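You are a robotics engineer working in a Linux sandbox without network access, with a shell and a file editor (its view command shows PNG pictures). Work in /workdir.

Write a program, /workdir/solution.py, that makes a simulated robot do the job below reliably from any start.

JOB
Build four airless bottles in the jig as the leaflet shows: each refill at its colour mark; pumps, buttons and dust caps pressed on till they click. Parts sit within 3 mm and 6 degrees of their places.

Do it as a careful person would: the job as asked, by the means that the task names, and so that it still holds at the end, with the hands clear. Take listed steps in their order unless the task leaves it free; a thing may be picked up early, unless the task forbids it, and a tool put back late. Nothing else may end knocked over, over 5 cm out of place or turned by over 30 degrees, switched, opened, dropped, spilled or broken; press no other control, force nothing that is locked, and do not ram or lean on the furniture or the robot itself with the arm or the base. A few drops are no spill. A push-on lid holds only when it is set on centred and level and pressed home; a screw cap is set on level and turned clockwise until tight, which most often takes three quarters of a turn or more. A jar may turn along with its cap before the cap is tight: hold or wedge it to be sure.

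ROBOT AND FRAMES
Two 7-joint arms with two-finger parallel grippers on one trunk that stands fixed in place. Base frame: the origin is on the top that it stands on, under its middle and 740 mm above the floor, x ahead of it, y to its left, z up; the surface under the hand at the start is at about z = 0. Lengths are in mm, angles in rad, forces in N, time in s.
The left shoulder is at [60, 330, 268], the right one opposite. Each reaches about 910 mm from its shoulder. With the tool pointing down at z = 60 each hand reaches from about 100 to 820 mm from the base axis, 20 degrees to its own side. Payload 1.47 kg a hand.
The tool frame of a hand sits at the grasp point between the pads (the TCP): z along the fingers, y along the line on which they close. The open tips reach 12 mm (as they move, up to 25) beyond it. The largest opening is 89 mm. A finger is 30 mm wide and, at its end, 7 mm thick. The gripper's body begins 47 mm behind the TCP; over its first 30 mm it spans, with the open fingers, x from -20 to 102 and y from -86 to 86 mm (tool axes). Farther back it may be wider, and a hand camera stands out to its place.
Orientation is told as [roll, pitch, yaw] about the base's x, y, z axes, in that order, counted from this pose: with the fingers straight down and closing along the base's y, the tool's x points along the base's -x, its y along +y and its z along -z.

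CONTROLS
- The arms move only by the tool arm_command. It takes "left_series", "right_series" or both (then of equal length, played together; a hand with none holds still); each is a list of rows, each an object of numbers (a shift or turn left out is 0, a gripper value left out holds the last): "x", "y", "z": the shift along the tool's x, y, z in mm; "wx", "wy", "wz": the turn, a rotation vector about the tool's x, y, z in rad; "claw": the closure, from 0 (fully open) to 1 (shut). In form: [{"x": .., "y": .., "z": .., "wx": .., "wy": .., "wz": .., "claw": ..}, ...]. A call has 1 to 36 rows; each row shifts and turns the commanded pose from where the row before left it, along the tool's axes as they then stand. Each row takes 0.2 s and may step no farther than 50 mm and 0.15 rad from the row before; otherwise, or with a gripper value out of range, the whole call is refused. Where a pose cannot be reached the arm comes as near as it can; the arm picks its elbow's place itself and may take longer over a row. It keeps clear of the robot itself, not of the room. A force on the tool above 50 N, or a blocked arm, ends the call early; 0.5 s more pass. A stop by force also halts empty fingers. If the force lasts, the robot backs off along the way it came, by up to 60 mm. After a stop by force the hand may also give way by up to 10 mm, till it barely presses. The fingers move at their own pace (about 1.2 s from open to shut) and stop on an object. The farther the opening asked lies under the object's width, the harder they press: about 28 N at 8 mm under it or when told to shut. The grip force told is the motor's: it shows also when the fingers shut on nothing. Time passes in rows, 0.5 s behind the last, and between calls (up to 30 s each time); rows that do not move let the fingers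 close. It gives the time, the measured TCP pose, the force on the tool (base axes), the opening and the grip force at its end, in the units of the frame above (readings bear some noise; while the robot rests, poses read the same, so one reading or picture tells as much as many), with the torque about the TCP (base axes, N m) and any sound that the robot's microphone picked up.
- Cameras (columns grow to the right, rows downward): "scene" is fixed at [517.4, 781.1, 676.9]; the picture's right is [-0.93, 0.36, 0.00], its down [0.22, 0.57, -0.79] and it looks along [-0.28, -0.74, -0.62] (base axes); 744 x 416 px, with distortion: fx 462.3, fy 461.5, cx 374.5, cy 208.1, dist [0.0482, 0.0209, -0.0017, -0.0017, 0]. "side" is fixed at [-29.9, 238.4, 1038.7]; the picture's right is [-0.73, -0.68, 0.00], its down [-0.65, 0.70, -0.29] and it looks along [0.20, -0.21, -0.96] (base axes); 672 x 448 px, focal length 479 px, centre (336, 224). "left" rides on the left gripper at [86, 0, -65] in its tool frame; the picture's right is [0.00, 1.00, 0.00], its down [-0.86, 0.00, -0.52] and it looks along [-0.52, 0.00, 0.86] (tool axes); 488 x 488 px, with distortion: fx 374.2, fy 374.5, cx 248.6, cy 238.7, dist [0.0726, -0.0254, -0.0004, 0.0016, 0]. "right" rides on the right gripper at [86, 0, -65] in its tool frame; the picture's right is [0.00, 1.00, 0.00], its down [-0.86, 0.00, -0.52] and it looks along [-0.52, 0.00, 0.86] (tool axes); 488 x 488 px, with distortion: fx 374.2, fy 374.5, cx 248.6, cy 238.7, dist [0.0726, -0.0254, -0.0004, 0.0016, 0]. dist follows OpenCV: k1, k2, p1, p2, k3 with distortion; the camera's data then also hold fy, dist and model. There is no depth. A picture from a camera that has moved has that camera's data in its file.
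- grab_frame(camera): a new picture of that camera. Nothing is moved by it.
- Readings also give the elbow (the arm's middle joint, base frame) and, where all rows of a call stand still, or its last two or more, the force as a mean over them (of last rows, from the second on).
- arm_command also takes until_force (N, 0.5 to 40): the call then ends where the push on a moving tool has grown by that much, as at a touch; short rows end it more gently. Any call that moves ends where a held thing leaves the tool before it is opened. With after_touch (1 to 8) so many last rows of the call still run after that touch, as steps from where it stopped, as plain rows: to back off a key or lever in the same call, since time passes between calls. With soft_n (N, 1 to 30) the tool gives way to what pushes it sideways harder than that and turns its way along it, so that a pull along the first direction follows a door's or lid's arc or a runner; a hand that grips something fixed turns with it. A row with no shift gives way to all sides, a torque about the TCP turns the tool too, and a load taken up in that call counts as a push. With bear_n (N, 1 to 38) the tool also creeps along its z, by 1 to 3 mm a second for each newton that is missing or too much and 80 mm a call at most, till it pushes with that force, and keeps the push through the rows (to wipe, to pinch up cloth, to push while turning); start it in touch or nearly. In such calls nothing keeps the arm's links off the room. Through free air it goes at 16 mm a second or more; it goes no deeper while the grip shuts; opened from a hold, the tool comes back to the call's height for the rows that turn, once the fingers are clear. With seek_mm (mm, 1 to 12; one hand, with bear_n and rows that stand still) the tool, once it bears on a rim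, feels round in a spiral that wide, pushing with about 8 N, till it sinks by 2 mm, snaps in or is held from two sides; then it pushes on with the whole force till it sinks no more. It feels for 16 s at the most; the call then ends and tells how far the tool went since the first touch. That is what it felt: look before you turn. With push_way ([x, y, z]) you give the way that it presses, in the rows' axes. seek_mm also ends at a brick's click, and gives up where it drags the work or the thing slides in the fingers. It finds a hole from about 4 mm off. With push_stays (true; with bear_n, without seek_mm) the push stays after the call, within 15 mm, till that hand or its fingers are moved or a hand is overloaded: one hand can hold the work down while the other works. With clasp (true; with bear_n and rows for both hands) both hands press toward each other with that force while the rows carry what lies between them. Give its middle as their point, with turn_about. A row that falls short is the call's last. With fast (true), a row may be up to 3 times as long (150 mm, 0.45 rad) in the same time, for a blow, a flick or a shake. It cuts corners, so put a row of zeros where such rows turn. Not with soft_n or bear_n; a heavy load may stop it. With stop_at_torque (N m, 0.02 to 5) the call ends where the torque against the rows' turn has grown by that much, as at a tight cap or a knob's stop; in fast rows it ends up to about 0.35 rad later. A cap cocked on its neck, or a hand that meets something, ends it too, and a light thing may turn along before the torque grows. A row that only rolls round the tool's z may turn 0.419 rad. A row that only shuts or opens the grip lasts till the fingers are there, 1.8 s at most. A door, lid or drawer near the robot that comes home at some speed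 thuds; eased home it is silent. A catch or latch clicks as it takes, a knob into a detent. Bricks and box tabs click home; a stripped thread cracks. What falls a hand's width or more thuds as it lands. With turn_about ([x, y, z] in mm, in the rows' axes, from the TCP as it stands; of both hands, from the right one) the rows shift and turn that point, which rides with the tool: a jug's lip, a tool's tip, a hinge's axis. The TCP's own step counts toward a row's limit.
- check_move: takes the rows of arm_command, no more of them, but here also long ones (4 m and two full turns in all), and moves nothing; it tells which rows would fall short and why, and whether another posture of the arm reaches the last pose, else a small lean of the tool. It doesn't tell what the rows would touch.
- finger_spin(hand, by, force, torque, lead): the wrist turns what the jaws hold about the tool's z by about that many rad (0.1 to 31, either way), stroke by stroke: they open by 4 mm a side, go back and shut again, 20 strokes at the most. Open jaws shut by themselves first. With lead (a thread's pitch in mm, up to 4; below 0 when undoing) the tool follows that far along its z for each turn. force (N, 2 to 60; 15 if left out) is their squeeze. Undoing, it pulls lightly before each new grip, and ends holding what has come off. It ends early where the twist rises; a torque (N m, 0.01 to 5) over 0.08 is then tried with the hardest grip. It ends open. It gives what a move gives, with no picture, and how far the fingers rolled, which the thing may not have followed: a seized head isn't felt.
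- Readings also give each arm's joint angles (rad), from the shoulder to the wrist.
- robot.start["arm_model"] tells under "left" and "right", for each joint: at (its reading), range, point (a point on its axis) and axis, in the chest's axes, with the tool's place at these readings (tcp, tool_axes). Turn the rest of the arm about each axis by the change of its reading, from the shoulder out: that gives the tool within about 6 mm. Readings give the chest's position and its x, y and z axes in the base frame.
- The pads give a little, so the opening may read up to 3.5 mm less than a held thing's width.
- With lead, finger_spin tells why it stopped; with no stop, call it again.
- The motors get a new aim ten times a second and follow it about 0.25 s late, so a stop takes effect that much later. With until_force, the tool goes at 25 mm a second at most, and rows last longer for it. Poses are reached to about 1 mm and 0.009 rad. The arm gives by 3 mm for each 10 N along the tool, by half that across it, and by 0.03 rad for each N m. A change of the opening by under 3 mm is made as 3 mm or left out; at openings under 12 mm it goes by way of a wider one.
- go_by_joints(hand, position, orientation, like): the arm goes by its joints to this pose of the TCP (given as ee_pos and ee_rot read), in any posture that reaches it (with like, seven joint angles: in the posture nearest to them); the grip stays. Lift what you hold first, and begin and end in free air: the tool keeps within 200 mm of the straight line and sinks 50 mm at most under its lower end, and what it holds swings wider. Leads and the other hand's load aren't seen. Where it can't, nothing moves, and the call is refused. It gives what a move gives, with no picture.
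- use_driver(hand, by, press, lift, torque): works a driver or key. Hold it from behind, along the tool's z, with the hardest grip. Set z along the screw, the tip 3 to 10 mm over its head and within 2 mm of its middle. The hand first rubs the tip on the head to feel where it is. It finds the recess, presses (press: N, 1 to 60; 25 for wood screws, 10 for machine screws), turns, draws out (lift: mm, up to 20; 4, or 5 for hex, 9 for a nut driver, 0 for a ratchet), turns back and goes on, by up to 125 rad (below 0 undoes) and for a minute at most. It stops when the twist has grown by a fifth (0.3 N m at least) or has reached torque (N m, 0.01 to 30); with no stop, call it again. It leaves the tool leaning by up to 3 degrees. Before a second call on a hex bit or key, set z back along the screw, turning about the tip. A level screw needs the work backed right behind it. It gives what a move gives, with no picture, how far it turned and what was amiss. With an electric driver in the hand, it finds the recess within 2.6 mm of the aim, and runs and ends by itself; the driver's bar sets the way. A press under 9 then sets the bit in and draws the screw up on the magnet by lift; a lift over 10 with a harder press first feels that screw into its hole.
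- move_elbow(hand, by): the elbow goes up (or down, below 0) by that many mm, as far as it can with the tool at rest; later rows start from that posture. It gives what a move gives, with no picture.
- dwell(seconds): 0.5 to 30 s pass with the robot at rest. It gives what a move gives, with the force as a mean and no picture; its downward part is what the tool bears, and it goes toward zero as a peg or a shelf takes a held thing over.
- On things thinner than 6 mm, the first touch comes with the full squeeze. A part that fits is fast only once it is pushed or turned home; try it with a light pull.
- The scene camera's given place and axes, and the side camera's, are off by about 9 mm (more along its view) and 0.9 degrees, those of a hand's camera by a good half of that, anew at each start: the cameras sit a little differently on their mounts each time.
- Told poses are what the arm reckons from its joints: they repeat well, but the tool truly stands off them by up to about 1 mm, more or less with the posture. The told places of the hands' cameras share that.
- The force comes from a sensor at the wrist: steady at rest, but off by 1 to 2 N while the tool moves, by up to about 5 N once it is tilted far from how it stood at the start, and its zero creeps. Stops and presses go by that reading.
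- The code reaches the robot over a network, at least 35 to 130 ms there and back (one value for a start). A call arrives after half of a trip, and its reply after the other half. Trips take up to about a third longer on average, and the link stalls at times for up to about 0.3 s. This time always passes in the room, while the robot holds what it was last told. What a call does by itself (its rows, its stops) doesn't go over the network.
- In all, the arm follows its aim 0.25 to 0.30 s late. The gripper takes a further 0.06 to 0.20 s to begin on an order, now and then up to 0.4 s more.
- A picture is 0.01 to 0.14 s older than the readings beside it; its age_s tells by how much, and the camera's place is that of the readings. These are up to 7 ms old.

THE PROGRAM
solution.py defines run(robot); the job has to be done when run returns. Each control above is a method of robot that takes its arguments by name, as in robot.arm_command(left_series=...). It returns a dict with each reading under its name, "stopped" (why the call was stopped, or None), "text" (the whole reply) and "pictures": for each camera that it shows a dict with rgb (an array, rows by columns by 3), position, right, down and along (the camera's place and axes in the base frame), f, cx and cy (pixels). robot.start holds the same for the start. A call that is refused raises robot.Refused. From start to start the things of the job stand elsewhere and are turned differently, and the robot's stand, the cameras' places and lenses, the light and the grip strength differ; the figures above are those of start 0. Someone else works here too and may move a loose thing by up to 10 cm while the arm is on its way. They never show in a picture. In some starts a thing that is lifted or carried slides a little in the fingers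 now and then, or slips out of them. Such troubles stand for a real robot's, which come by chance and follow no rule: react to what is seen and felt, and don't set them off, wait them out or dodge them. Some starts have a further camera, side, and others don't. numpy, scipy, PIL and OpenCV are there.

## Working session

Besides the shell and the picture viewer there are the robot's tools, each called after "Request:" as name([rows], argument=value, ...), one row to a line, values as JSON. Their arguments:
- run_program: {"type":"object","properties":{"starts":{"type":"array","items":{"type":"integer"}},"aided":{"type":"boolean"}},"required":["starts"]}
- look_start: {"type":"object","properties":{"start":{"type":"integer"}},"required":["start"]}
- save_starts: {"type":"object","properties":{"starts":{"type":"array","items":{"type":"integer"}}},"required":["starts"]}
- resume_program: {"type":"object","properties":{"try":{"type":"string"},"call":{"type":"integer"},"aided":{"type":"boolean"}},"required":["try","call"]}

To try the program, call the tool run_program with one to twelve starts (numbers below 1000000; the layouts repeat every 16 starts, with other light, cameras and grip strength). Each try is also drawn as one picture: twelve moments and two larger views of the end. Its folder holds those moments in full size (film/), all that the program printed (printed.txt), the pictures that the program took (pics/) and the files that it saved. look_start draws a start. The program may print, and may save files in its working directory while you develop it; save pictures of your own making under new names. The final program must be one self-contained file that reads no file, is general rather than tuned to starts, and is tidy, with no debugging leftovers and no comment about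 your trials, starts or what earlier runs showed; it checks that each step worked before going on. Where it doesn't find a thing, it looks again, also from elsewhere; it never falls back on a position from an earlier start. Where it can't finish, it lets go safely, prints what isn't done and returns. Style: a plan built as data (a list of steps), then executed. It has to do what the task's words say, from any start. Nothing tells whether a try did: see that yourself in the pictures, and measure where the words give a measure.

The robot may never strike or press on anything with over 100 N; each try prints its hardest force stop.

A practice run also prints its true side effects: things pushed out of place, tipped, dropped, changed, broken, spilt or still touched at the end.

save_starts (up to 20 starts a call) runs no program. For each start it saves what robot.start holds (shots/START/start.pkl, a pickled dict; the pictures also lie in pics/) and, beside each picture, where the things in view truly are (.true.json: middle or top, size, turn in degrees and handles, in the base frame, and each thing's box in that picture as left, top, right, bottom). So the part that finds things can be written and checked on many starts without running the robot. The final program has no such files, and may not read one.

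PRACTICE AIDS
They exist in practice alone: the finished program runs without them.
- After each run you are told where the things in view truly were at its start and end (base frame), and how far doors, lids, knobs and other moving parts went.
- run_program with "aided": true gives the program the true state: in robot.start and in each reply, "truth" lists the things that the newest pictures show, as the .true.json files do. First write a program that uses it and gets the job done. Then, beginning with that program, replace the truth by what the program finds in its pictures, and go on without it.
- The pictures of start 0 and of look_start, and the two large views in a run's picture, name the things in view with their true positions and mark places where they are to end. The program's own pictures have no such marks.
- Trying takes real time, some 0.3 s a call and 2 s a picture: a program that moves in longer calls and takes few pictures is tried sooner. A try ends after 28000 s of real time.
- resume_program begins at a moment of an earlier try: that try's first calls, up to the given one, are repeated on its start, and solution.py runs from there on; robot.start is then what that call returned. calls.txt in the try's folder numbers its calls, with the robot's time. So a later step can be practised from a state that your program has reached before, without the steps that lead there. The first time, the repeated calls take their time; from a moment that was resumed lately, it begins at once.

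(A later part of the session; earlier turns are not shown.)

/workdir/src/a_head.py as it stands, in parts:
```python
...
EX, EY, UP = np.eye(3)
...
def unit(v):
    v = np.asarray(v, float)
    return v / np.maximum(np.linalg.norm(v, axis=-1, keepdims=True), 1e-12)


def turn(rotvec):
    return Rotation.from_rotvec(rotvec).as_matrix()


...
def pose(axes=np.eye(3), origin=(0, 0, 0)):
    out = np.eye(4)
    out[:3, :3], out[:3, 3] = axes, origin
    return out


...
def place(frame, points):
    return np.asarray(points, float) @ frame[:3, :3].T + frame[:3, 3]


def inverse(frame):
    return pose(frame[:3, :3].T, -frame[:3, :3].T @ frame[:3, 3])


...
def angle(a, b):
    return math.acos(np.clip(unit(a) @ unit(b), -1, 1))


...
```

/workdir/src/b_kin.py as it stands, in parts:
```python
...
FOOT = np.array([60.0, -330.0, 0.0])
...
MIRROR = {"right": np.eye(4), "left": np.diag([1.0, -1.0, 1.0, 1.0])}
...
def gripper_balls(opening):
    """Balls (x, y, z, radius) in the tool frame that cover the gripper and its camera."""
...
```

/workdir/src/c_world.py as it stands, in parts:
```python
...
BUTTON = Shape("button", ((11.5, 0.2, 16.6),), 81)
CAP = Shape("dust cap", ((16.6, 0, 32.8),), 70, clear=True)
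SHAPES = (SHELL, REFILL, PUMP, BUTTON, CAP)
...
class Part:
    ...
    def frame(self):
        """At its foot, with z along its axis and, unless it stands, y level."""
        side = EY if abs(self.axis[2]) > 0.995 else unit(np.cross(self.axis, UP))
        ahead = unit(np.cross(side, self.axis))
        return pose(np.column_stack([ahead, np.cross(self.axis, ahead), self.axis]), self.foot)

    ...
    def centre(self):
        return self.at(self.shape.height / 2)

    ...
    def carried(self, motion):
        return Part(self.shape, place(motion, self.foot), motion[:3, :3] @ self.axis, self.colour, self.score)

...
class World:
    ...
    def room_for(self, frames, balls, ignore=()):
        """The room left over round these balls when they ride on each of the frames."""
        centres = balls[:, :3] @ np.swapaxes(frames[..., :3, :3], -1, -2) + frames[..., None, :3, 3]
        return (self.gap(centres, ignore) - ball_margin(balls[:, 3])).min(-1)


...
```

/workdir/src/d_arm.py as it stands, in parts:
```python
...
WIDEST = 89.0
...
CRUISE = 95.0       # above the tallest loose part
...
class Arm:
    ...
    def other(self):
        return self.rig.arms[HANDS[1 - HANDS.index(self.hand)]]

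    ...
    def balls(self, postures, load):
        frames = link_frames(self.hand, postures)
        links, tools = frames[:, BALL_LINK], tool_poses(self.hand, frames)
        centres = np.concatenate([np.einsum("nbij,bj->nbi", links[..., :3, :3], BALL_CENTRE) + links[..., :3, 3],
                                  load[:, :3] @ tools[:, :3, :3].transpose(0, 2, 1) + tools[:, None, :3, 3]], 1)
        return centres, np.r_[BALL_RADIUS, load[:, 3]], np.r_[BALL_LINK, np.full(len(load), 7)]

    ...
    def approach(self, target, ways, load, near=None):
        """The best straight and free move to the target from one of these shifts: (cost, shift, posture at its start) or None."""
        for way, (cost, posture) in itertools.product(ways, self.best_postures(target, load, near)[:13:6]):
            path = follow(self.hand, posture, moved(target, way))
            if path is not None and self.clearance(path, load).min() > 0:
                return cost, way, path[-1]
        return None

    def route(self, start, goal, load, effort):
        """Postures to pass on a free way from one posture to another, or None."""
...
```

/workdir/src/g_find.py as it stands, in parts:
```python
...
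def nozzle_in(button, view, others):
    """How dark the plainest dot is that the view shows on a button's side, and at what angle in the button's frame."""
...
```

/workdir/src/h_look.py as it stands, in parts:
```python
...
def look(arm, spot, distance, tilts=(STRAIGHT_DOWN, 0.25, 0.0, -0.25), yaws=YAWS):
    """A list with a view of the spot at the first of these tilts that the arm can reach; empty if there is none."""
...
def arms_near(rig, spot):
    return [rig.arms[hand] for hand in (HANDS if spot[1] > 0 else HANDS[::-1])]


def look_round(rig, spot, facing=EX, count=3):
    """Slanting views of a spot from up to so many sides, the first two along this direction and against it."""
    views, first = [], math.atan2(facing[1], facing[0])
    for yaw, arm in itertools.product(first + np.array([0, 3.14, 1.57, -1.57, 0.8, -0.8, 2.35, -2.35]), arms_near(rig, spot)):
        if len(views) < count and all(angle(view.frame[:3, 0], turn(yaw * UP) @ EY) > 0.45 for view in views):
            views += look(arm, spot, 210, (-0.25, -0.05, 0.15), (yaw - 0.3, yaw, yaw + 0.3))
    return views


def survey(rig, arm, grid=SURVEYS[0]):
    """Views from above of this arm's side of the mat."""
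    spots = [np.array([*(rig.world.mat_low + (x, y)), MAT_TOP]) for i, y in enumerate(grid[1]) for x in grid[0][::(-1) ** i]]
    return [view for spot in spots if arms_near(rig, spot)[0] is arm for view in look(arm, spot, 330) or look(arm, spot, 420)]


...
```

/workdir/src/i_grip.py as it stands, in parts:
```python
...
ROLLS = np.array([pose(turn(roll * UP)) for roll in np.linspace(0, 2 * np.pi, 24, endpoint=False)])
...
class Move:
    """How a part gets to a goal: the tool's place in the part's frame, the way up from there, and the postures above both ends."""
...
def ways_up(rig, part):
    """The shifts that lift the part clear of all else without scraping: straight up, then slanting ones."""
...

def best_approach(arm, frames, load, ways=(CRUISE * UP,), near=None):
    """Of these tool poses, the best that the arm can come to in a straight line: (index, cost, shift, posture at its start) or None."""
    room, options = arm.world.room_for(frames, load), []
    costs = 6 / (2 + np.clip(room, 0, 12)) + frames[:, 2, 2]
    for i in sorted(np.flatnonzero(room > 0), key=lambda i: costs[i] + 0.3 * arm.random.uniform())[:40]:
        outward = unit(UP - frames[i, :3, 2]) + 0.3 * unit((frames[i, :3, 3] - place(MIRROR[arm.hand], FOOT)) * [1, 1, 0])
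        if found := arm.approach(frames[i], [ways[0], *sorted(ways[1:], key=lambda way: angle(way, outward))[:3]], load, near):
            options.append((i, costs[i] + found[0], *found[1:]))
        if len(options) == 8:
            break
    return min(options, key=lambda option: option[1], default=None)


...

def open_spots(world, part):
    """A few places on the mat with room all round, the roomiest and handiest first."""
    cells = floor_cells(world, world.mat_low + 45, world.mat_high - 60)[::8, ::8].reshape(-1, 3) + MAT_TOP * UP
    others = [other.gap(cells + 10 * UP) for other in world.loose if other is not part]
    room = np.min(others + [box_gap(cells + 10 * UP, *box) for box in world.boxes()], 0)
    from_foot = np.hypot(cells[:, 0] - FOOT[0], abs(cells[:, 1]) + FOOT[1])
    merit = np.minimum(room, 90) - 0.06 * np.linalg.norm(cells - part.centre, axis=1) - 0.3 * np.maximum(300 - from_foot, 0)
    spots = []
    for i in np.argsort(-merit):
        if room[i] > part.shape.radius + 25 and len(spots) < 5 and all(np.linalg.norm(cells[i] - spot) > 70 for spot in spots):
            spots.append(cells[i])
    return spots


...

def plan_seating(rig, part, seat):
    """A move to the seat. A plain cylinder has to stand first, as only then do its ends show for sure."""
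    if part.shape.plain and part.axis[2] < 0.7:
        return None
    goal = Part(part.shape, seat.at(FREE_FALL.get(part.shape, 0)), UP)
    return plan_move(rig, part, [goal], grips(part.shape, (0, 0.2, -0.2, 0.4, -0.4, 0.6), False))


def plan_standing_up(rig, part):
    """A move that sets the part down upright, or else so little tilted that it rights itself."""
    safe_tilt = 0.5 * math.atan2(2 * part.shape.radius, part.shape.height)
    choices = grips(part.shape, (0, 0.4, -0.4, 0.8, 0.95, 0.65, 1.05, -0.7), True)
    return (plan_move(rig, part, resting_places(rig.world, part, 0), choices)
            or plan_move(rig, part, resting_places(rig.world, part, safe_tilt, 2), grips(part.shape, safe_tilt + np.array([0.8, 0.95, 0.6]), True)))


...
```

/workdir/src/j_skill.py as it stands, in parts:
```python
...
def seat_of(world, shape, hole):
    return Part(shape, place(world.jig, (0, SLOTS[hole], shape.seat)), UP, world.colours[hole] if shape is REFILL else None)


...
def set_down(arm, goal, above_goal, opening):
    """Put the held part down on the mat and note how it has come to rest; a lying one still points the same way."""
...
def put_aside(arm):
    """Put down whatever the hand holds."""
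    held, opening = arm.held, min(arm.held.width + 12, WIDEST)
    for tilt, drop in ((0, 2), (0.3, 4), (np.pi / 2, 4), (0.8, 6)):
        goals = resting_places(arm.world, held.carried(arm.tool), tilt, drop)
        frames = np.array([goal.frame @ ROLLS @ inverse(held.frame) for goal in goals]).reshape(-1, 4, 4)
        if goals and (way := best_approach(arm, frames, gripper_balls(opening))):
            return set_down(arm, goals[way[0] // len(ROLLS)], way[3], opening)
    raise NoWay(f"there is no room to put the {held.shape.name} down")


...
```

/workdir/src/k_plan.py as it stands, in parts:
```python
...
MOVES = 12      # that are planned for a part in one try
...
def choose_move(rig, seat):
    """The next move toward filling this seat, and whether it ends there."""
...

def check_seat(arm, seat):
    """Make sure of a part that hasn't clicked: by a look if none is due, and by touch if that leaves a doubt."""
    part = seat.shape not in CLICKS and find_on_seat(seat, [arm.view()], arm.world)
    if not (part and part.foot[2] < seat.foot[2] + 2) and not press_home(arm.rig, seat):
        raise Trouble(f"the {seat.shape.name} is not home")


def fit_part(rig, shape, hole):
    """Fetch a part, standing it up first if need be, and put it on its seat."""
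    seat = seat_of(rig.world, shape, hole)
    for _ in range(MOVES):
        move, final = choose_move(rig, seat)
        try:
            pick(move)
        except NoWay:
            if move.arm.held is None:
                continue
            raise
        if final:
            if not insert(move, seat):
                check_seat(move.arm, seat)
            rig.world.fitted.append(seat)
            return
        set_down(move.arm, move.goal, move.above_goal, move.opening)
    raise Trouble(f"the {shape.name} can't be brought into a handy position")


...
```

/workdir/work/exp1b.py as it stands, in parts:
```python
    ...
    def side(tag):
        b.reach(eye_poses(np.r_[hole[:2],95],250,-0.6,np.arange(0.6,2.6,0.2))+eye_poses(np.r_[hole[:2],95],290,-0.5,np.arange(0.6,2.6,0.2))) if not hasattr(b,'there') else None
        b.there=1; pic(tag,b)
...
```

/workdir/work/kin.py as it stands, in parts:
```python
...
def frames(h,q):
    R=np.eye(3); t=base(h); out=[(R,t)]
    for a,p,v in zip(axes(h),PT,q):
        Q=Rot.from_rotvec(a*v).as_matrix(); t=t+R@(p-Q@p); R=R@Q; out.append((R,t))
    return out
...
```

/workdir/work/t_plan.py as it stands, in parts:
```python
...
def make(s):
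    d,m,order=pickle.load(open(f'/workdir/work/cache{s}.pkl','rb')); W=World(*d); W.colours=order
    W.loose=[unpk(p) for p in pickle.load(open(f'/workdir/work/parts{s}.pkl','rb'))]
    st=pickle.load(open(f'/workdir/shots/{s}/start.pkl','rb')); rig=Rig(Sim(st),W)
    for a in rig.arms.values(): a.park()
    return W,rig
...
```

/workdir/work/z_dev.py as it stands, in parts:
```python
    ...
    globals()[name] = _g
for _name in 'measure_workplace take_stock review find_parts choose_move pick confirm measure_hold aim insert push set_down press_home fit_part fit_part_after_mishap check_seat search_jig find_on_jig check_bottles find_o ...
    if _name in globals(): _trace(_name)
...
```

```bash
cd /workdir && python3 - <<'E'
p='/workdir/src/i_grip.py'; s=open(p).read()
old=s[s.index("def best_approach"):s.index("def open_spots")]
new='''def approaches(arm, frames, load, ways=(CRUISE * UP,), near=None):
    """The best few of these tool poses that the arm can come to in a straight line, each as (index, cost, shift, posture at its start)."""
    room, options = arm.world.room_for(frames, load), []
    costs = 6 / (2 + np.clip(room, 0, 12)) + frames[:, 2, 2]
    for i in sorted(np.flatnonzero(room > 0), key=lambda i: costs[i] + 0.3 * arm.random.uniform())[:40]:
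        outward = unit(UP - frames[i, :3, 2]) + 0.3 * unit((frames[i, :3, 3] - place(MIRROR[arm.hand], FOOT)) * [1, 1, 0])
        if found := arm.approach(frames[i], [ways[0], *sorted(ways[1:], key=lambda way: angle(way, outward))[:3]], load, near):
            options.append((i, costs[i] + found[0], *found[1:]))
        if len(options) == 8:
            break
    return sorted(options, key=lambda option: option[1])


def plan_move(rig, part, goals, choices, twists=ROLLS):
    """The best move to one of the goals with the first of these grips that allows one, or None. The grips that fail are struck off."""
    ways = ways_up(rig, part)
    while choices and goals:
        for spare in rig.care.spares:
            if move := move_with(rig, part, goals, twists, choices[0], spare, ways):
                return move
        del choices[0]
    return None


def move_with(rig, part, goals, twists, grip, spare, ways):
    """The best move with this grip, from any side of the part, that leaves it at a goal with one of these twists about its axis; or None."""
    picks = part.frame @ ROLLS @ grip
    width = part.carried(inverse(picks[0])).width
    opening = min(width + spare, WIDEST)
    load = gripper_balls(opening)
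    picks = picks[(rig.world.room_for(picks, gripper_balls(width), [part]) > 0) & (rig.world.room_for(picks, load) > 0)]
    if not len(picks) or rig.world.room_for(np.concatenate([goal.frame @ ROLLS @ grip for goal in goals]), load).max() <= 0:
        return None
    moves = []
    for arm in rig.arms.values():
        change_of_arms = 0.7 * (abs(arm.other.posture - arm.other.rest).max() > 0.1)
        for i, pick_cost, lift, above_pick in approaches(arm, picks, load, ways)[:1 if len(twists) > 1 else None]:
            at_pick = inverse(part.frame) @ picks[i]
            drops = np.concatenate([goal.frame @ twists @ at_pick for goal in goals])
            for j, drop_cost, _, above_goal in approaches(arm, drops, load, near=above_pick)[:1]:
                moves.append((pick_cost + drop_cost + change_of_arms, Move(arm, part, goals[j // len(twists)], opening, at_pick, lift, above_pick, above_goal)))
    for _, move in sorted(moves, key=lambda option: option[0])[:4]:
        arm, laden = move.arm, np.vstack([gripper_balls(width), part.carried(inverse(part.frame @ move.at_pick)).balls()])
        if arm.route(arm.posture, move.above_pick, arm.load(), 150) and arm.route(move.above_pick, move.above_goal, laden, 150):
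            return move
    return None


'''
s=s.replace(old,new)
s=s.replace("def plan_seating(rig, part, seat):","def plan_seating(rig, part, seat, twists=ROLLS):").replace("(0, 0.2, -0.2, 0.4, -0.4, 0.6), False))","(0, 0.2, -0.2, 0.4, -0.4, 0.6), False), twists)")
open(p,'w').write(s)

p='/workdir/src/j_skill.py'; s=open(p).read()
s=s.replace("""        if goals and (way := best_approach(arm, frames, gripper_balls(opening))):
            return set_down(arm, goals[way[0] // len(ROLLS)], way[3], opening)""","""        if options := goals and approaches(arm, frames, gripper_balls(opening)):
            i, _, _, above_goal = options[0]
            return set_down(arm, goals[i // len(ROLLS)], above_goal, opening)""")
open(p,'w').write(s)

p='/workdir/src/h_look.py'; s=open(p).read()
old=s[s.index("def look_round"):s.index("def survey")]
new='''def views_round(rig, spot, facing=EX):
    """Yields slanting views of a spot from ever new sides, the first two along this direction and against it."""
    views, first = [], math.atan2(facing[1], facing[0])
    for yaw, arm in itertools.product(first + np.array([0, 3.14, 1.57, -1.57, 0.8, -0.8, 2.35, -2.35]), arms_near(rig, spot)):
        if all(angle(view.frame[:3, 0], turn(yaw * UP) @ EY) > 0.45 for view in views):
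            for view in look(arm, spot, 210, (-0.25, -0.05, 0.15), (yaw - 0.3, yaw, yaw + 0.3)):
                views.append(view)
                yield view


def look_round(rig, spot, facing=EX, count=3):
    return list(itertools.islice(views_round(rig, spot, facing), count))


def find_nozzle(rig, button):
    """The angle of a button's nozzle in its frame, or None if it doesn't show from any side."""
    best = (0.18, None)
    for view in views_round(rig, button.centre):
        best = max(best, nozzle_in(button, view, rig.world.loose), key=lambda dot_seen: dot_seen[0])
        if best[0] > 0.3:
            break
    return best[1]


'''
s=s.replace(old,new); open(p,'w').write(s)

p='/workdir/src/k_plan.py'; s=open(p).read()
s=s.replace('''def check_seat''','''def with_nozzle_to_mark(rig, move, seat, may_shift):
    """In place of a button's last move, one that leaves its nozzle toward the mark, as in the leaflet; else one to a more open spot."""
    button, to_mark = move.part, math.atan2(-rig.world.jig[1, 0], -rig.world.jig[0, 0])
    nozzle = find_nozzle(rig, button)
    if nozzle is not None and (turned := plan_seating(rig, button, seat, pose(turn((to_mark - nozzle) * UP))[None])):
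        return turned, True
    if may_shift and (shift := plan_standing_up(rig, button)):
        return shift, False
    return move, True


def check_seat''')
s=s.replace('''    for _ in range(MOVES):
        move, final = choose_move(rig, seat)
''','''    for count in range(MOVES):
        move, final = choose_move(rig, seat)
        if final and shape is BUTTON:
            move, final = with_nozzle_to_mark(rig, move, seat, count < 4)
''')
open(p,'w').write(s)
p='/workdir/work/z_dev.py'; s=open(p).read()
s=s.replace("put_aside look_round","put_aside look_round nozzle_in with_nozzle_to_mark"); open(p,'w').write(s)
E
bash mk.sh; cat > work/t_tw.py <<'E'
import sys; A=sys.argv[1:]; sys.argv=['x','none']
exec(open('/workdir/work/t_plan.py').read())
for s in map(int,A):
    W,rig=make(s); W.loose=[p for p in W.loose if p.shape in (BUTTON,CAP)]
    W.fitted=[seat_of(W,sh,h) for sh in SHAPES[:3] for h in range(4)]; out=[]
    for h,p in enumerate([p for p in W.loose if p.shape is BUTTON]):
        if not p.upright: continue
        W.fitted=[seat_of(W,sh,k) for sh in SHAPES[:3] for k in range(4)]+[seat_of(W,BUTTON,k) for k in range(h)]
        t=time.time(); r=''
        for a in np.arange(6)*1.047+.3:
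            m=plan_seating(rig,p,seat_of(W,BUTTON,h),pose(turn(a*UP))[None]); r+='-' if m is None else m.arm.hand[0] if m.at_pick[2,2]<-.99 else m.arm.hand[0].upper()
        out.append(f'{np.int32(p.centre[:2])}{r} {(time.time()-t)/6:.0f}s')
    print(s,*out)
E
bash work/par.sh work/t_tw.py 0 1 4 6 8 11 13 15
```

```text
0 [ 334 -266]rrrrrr 1s [ 350 -118]rlrrrr 1s [ 326 -205]rrrrrr 1s [195  54]llllll 1s
4 [ 363 -281]rrrrrr 1s [208 -61]llllrr 1s [ 284 -115]rlllrr 1s
8 [ 294 -252]llllll 1s [148  92]rrrrrr 1s [ 444 -184]rrrrrr 1s [ 277 -325]llllll 2s
13 [ 414 -224]rrrrrr 1s [410 -73]rrrrrr 1s [ 261 -147]lllllr 1s [112  52]LLLLRR 0s
1 [ 206 -268]rrrrrr 1s [ 493 -339]rrrrrr 0s [ 331 -429]rrrrrr 0s [ 369 -472]rrrrrr 0s
6 [ 481 -489]rrrrrr 0s [ 299 -401]rrrrrr 0s [ 520 -392]rrrrrr 0s [ 202 -162]llllll 2s
11 [491  65]llllll 1s [ 456 -232]rrrrrr 1s [490 -93]rrrrrr 1s [ 189 -124]llllll 1s
15 [ 415 -268]rrrrrr 1s [ 351 -342]rrrrrr 0s [ 353 -448]rrrrrr 0s [ 159 -276]RRRRRR 9s
```

```bash
cd /workdir && ls && wc -l src/* solution.py && cat mk.sh && cat work/sum.sh
```

```text
mk.sh
pics
runs
shots
snap
solution.py
src
start0
work
    91 src/a_head.py
   144 src/b_kin.py
   186 src/c_world.py
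   261 src/d_arm.py
   208 src/e_view.py
   106 src/f_room.py
   354 src/g_find.py
   116 src/h_look.py
   190 src/i_grip.py
   227 src/j_skill.py
   119 src/k_plan.py
  2066 solution.py
  4068 total
cd /workdir; cat src/[a-x]_*.py > solution.py
[ "$1" = final ] || cat work/z_dev.py "$@" >> solution.py
python3 -m py_compile solution.py && rm -rf __pycache__
# short summary of runs: troubles, odd parts, pecks
for d in "$@"; do for r in runs/$d*; do echo "== $r $(tail -1 $r/calls.txt | cut -d' ' -f1,2) fitted $(grep -cE '^.{13,15} < fit_part' $r/out.txt) snaps $(grep -c ' snap' $r/out.txt) setdowns $(grep -c '> set_down' $r/out.txt) refused $(grep -c REFUSED $r/out.txt)"; grep -E '^\[[^]]*\] +! fit_part |^\[[^]]*\] +! pick NoWay|< feel_way_in \[ ?-?([1-9]|0\.[0-9])|< feel_way_in \[[ -]*0\. +-?[0-9]\.[0-9]|< press|< find_on_jig|> put_aside|Error|leant|DROP' $r/out.txt | grep -v 'injected' | sed 's/stopped in row [0-9]* ([a-z ]*)://; s/; the commanded.*//; s/  */ /g; s/! fit_part Trouble/!/' | cut -c1-130; done; done
```

```bash
cd /workdir && cat src/j_skill.py src/k_plan.py
```

```text
# --------------------------------------------------------------------------------- handling a part

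SQUEEZE = 9.0           # how far under a part's width the fingers are told to close
HOVER = 22.0            # the gap between a part and its bottle while both are measured
HARDEST_PUSH = 42.0
ENTRY = {SHELL: 22, REFILL: 70, PUMP: 10, BUTTON: 7, CAP: 28}       # how far above its seat a part first meets what it goes into or over
CLICKS = (PUMP, BUTTON, CAP)
SIDE_STEPS = [np.zeros(3)] + [radius * turn(a * UP) @ EX for radius, count in ((0.9, 6), (1.8, 10), (2.8, 12)) for a in np.arange(count) * 2.4]


def seat_of(world, shape, hole):
    return Part(shape, place(world.jig, (0, SLOTS[hole], shape.seat)), UP, world.colours[hole] if shape is REFILL else None)


def confirm(arm, part):
    """Measure a loose part anew from where the hand is; returns how far it was off."""
    seen = refit_at_rest(part, [arm.view()], arm.world.loose + arm.world.fitted)
    off = np.linalg.norm(seen.centre - part.centre)
    if seen.score < max(LIKELY, 0.65 * part.score) or off > 6:
        raise Trouble(f"the {part.shape.name} is not where it was seen")
    part.foot, part.axis, part.score = seen.foot, seen.axis, seen.score
    return off


def check_hold(arm):
    if abs(arm.opening - arm.held.width) > 3.5:
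        raise Trouble(f"the {arm.held.shape.name} is not in the fingers")


def let_go(arm, opening, way):
    arm.set_opening(opening)
    arm.held = None
    arm.line(moved(arm.tool, way), 20)


def grasp(move):
    """From above the part, measure it till two looks agree, feel the way down to it and close the fingers."""
    arm, part = move.arm, move.part
    confirm(arm, part)
    for _ in range(4):
        arm.line(moved(part.frame @ move.at_pick, 45 * unit(move.lift)))
        if confirm(arm, part) < 1.6:
            break
    else:
        raise Trouble(f"the {part.shape.name} doesn't keep still")
    target = part.frame @ move.at_pick
    arm.line(moved(target, 40 * unit(move.lift)))
    if arm.feel_to(target) > 2.5:
        raise Trouble(f"the fingers met something on their way to the {part.shape.name}")
    arm.set_opening(part.carried(inverse(arm.tool)).width - SQUEEZE)
    held = part.carried(inverse(arm.tool))
    arm.held = part_at(part.shape, held.centre * [1, 0, 1], unit(held.axis * (EY if abs(held.axis[1]) > 0.7 else 1 - EY)))
    arm.held.colour = part.colour
    check_hold(arm)


def pick(move):
    """Take the part and lift it; if it can't be taken, the hand goes back the way it came."""
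    arm = move.arm
    arm.go(move.above_pick)
    arm.set_opening(move.opening)
    above = arm.tool
    try:
        grasp(move)
    except Trouble:
        let_go(arm, move.opening, above[:3, 3] - arm.tool[:3, 3])
        raise
    arm.world.loose.remove(move.part)
    arm.line(moved(arm.tool, move.lift), 20)
    check_hold(arm)


def measure_hold(arm, seat=None):
    """Look how the part lies in the fingers; returns how far the bottle with this seat stands off its place in the same view."""
    check_hold(arm)
    view, expected, plan = arm.view(), arm.held, outline_plan(arm.held.shape, 2.5)
    points, tangents, weights = bottle_edges(arm.world, seat, view) if seat else (np.empty((0, 3)), np.empty((0, 3)), np.empty(0))
    weights = weights * view.shows(view.project(points))
    view.clear[:] = 1

    def held(values):
        return part_at(expected.shape, expected.centre + values[:3], turn(values[3:6] / 100) @ expected.axis)

    def outline(view, values):
        return joined([own_edges(view, values), (points + values[6:], tangents, weights * ~held(values).carried(view.tool).hides(points, view.eye))])

    def own_edges(view, values):
        return visible_edges(held(values).carried(view.tool), view, plan, [])

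    down = unit(-view.tool[2, :3] * [1, 0, 1])
    fits = [fit_edges([view], outline, np.r_[slide * down, np.zeros(6)], (1.2, 0.4, 1.5, 0.3, 3, 0.3, 1.3, 1.3, 0.3), (2.5, 1.5, 1, 0.7, 0.5)) for slide in (0, 3, 6, 9, 13)]
    values = max(fits, key=lambda values: edge_match([view], own_edges, values) - 0.008 * np.linalg.norm(values[:3]))
    arm.held = held(values)
    arm.held.colour, arm.held.score = expected.colour, edge_match([view], own_edges, values)
    return values[6:]


def bottle_edges(world, seat, view):
    """The edges of what a part is to go into or onto."""
    below = [part for part in world.fitted if np.linalg.norm((part.foot - seat.foot)[:2]) < 10]
    if below:
        return joined([visible_edges(part, view, outline_plan(part.shape, 2.5), [p for p in world.fitted if p is not part]) for part in below[-2:]])
    points, tangents = joined([circle(seat.at(-seat.shape.seat), UP, HOLE_MOUTH, 40), (place(world.jig, JIG_EDGES[0]), JIG_EDGES[1] @ world.jig[:3, :3].T)])
    covered = np.any([part.hides(points, view.eye) for part in world.fitted], 0)
    return points, tangents, 1.0 * (np.linalg.norm(points - seat.foot, axis=1) < 75) * ~covered


def tool_for(arm, goal):
    """The tool's pose, nearest to its present one, that puts the held part at the goal."""
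    tool = arm.tool
    axes = swing(tool[:3, :3] @ arm.held.axis, goal.axis) @ tool[:3, :3]
    return pose(axes, goal.foot - axes @ arm.held.foot)


def aim(arm, seat):
    """Bring the held part over its seat, measuring both; returns the seat as the hand's camera has it."""
    aimed = seat
    for _ in range(4):
        hover = moved(tool_for(arm, aimed), (ENTRY[seat.shape] + HOVER) * UP)
        arm.line(hover, 15)
        aimed = seat.carried(pose(origin=measure_hold(arm, seat)))
        after = moved(tool_for(arm, aimed), (ENTRY[seat.shape] + HOVER) * UP)
        if np.linalg.norm(after[:3, 3] - hover[:3, 3]) < 1.5 and angle(after[:3, 2], hover[:3, 2]) < 0.03:
            return aimed
    raise Trouble(f"the {seat.shape.name} doesn't keep still in the fingers")


def push(arm, home, force):
    """Push straight down through this tool pose in small steps till it clicks, or till the force or the travel is used up."""
    clicks, lead = arm.rig.clicks, moved(home, (arm.tool[2, 3] - home[2, 3]) * UP)
    for _ in range(40):
        offset = arm.tool[:3, 3] - home[:3, 3]
        if arm.rig.clicks > clicks or arm.force[2] > force or offset[2] < -4:
            break
        lead = moved(lead, -0.4 * offset * [1, 1, 0] - 1.5 * UP)
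        arm.line(lead)
    arm.line(moved(home, (arm.tool[2, 3] - home[2, 3]) * UP), 6)


def feel_way_in(arm, target):
    """Lower the held part to the target, trying a little aside wherever it catches; returns the step aside that let it in."""
    clicks = arm.rig.clicks
    for aside in SIDE_STEPS:
        arm.line(moved(target, aside + (arm.tool[2, 3] - target[2, 3] + 2.5 * aside.any()) * UP))
        if any(arm.feel_to(moved(target, aside), force) < 3.5 or arm.rig.clicks > clicks for force in (5, 7)):
            return aside
        check_hold(arm)
        arm.line(moved(arm.tool, 1.5 * UP))
    raise Trouble(f"the {arm.held.shape.name} doesn't go in")


def insert(move, seat):
    """Put the held part on its seat and press it home; tells whether it has clicked."""
    arm, shape, clicks = move.arm, seat.shape, move.arm.rig.clicks
    arm.go(move.above_goal)
    home = tool_for(arm, aim(arm, seat))
    target = moved(home, FREE_FALL.get(shape, -1.0) * UP)
    if arm.world.room_for(moved(target, 3 * UP), gripper_balls(arm.opening)) < -2:
        raise Trouble(f"the {shape.name} has shifted too far in the fingers")
    arm.line(moved(home, (ENTRY[shape] + 4) * UP), 10)
    home = moved(home, feel_way_in(arm, target))
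    if shape in CLICKS and arm.rig.clicks == clicks:
        push(arm, home, HARDEST_PUSH)
    let_go(arm, move.opening, 60 * UP)
    return arm.rig.clicks > clicks


def set_down(arm, goal, above_goal, opening):
    """Put the held part down on the mat and note how it has come to rest; a lying one still points the same way."""
    world = arm.world
    arm.go(above_goal)
    measure_hold(arm)
    target = tool_for(arm, goal)
    arm.line(moved(target, 14 * UP), 20)
    if arm.feel_to(moved(target, -8 * UP), 3) > 16:
        raise Trouble(f"something is in the way of the {goal.shape.name}")
    part = arm.held.carried(arm.tool)
    let_go(arm, opening, CRUISE * UP)
    world.loose.append(part)
    review(arm.rig, part.centre, look_round(arm.rig, part.centre, part.axis))
    for seen in world.loose:
        if seen.shape is part.shape and seen.shape.plain and abs(seen.axis[2]) < 0.3 and seen.axis @ part.axis < -0.8 and seen.gap(part.centre) < 10:
            seen.turn_over()


def put_aside(arm):
    """Put down whatever the hand holds."""
    held, opening = arm.held, min(arm.held.width + 12, WIDEST)
    for tilt, drop in ((0, 2), (0.3, 4), (np.pi / 2, 4), (0.8, 6)):
        goals = resting_places(arm.world, held.carried(arm.tool), tilt, drop)
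        frames = np.array([goal.frame @ ROLLS @ inverse(held.frame) for goal in goals]).reshape(-1, 4, 4)
        if options := goals and approaches(arm, frames, gripper_balls(opening)):
            i, _, _, above_goal = options[0]
            return set_down(arm, goals[i // len(ROLLS)], above_goal, opening)
    raise NoWay(f"there is no room to put the {held.shape.name} down")


def press_home(rig, seat):
    """Feel for the part on this seat with the fingertips and press on it; tells whether it has clicked, or sits just as low as it should."""
    arm, clicks = arms_near(rig, seat.foot)[0], rig.clicks
    top = seat.at(seat.shape.bands[1][2] if seat.shape is PUMP else seat.shape.height)
    arm.reach([pose(tool_axes(yaw), top + 110 * UP) for yaw in YAWS])
    arm.set_opening({SHELL: 20, PUMP: 10}.get(seat.shape, 0))
    home = pose(arm.tool[:3, :3], top + tip_reach(arm.opening) * UP)
    if arm.feel_to(moved(home, 30 * UP)) < 2 and arm.feel_to(home) < 16:
        push(arm, home, HARDEST_PUSH if seat.shape in CLICKS else 12)
    height = arm.tool[2, 3] - home[2, 3]
    arm.line(moved(home, 85 * UP))
    return rig.clicks > clicks or -2 < height < (0.8 if seat.shape in CLICKS else 2)


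def come_free(arm):
    """After a mishap: open the fingers if the part is gone or already sits in its bottle, and rise."""
    over_jig = arm.world.over_jig(arm.tool[:3, 3], 30)
    if arm.held is not None:
        part = arm.held.carried(arm.tool)
        seated = part.upright and any(np.linalg.norm(part.foot - seat_of(arm.world, part.shape, hole).foot) < 4 for hole in range(len(SLOTS)))
        if seated or abs(arm.opening - arm.held.width) > 3.5:
            arm.set_opening(max(arm.opening, arm.held.width + 6))
            arm.held = None
    lowest = (place(arm.tool, arm.load()[:, :3])[:, 2] - arm.load()[:, 3]).min()
    needed = JIG_TOP + CAP.seat + CAP.height + 20 if over_jig else CRUISE + 5
    if lowest < needed:
        with suppress(NoWay):
            arm.feel_to(moved(arm.tool, (needed - lowest) * UP), 20)


# ---------------------------------------------------------------------------------------- the plan

TRIES = 6       # of a step
MOVES = 12      # that are planned for a part in one try


def prepare(rig):
    take_stock(rig, measure_workplace(rig))


def choose_move(rig, seat):
    """The next move toward filling this seat, and whether it ends there."""
    parts = [part for part in rig.world.loose if part.shape is seat.shape and part.colour == seat.colour]
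    if not parts:
        raise Trouble(f"no {seat.shape.name} is to be seen")
    parts = [part for part in parts if rig.world.over_jig(part.centre)] or parts
    return next_move(rig, sorted(parts, key=lambda part: (part.score < SURE, not part.upright, np.linalg.norm(part.centre - seat.centre))), seat)


def with_nozzle_to_mark(rig, move, seat, may_shift):
    """In place of a button's last move, one that leaves its nozzle toward the mark, as in the leaflet; else one to a more open spot."""
    button, to_mark = move.part, math.atan2(-rig.world.jig[1, 0], -rig.world.jig[0, 0])
    nozzle = find_nozzle(rig, button)
    if nozzle is not None and (turned := plan_seating(rig, button, seat, pose(turn((to_mark - nozzle) * UP))[None])):
        return turned, True
    if may_shift and (shift := plan_standing_up(rig, button)):
        return shift, False
    return move, True


def check_seat(arm, seat):
    """Make sure of a part that hasn't clicked: by a look if none is due, and by touch if that leaves a doubt."""
    part = seat.shape not in CLICKS and find_on_seat(seat, [arm.view()], arm.world)
    if not (part and part.foot[2] < seat.foot[2] + 2) and not press_home(arm.rig, seat):
        raise Trouble(f"the {seat.shape.name} is not home")


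def fit_part(rig, shape, hole):
    """Fetch a part, standing it up first if need be, and put it on its seat."""
    seat = seat_of(rig.world, shape, hole)
    for count in range(MOVES):
        move, final = choose_move(rig, seat)
        if final and shape is BUTTON:
            move, final = with_nozzle_to_mark(rig, move, seat, count < 4)
        try:
            pick(move)
        except NoWay:
            if move.arm.held is None:
                continue
            raise
        if final:
            if not insert(move, seat):
                check_seat(move.arm, seat)
            rig.world.fitted.append(seat)
            return
        set_down(move.arm, move.goal, move.above_goal, move.opening)
    raise Trouble(f"the {shape.name} can't be brought into a handy position")


def fit_part_after_mishap(rig, shape, hole):
    """The part may be on its seat by now, or anywhere else: look for it first."""
    world, seat = rig.world, seat_of(rig.world, shape, hole)
    take_stock(rig, [view for arm in rig.arms.values() for view in survey(rig, arm, SURVEYS[0])])
    if (shape in missing_shapes(world) or find_on_seat(seat, look_round(rig, seat.centre), world)) and press_home(rig, seat):
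        world.fitted.append(seat)
        return
    if shape in missing_shapes(world):
        search_jig(rig, seat)
    if shape in missing_shapes(world):
        take_stock(rig, [view for arm in rig.arms.values() for view in survey(rig, arm, SURVEYS[1])])
    fit_part(rig, shape, hole)


def clear_hands(rig):
    for arm in rig.arms.values():
        come_free(arm)
        if arm.held is not None:
            put_aside(arm)
    for arm in rig.arms.values():
        arm.park()


@dataclass
class Step:
    title: str
    action: Callable
    retry: Callable         # takes the action's place after a mishap
    arguments: tuple = ()


def build_plan():
    return [Step("find the jig and the parts", prepare, prepare),
            *(Step(f"fit the {shape.name} of bottle {hole + 1}", fit_part, fit_part_after_mishap, (shape, hole))
              for shape in SHAPES for hole in range(len(SLOTS))),
            Step("bring the hands clear", clear_hands, clear_hands)]


def carry_out(rig, step):
    """Try the step till it works, and tell whether it did. A fit that breaks down on a poor view counts as a mishap too."""
    for attempt in range(TRIES):
        try:
            if attempt:
                clear_hands(rig)
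            (step.retry if attempt else step.action)(rig, *step.arguments)
            return True
        except (Trouble, ValueError, IndexError, cv2.error) as mishap:
            print(f"{step.title}: {mishap}")
    return False


def run(robot):
    rig, plan = Rig(robot, World()), build_plan()
    for done, step in enumerate(plan):
        if not carry_out(rig, step):
            clear = carry_out(rig, plan[-1])
            print("Not done: " + "; ".join(step.title for step in plan[done:len(plan) - clear]))
            return
```

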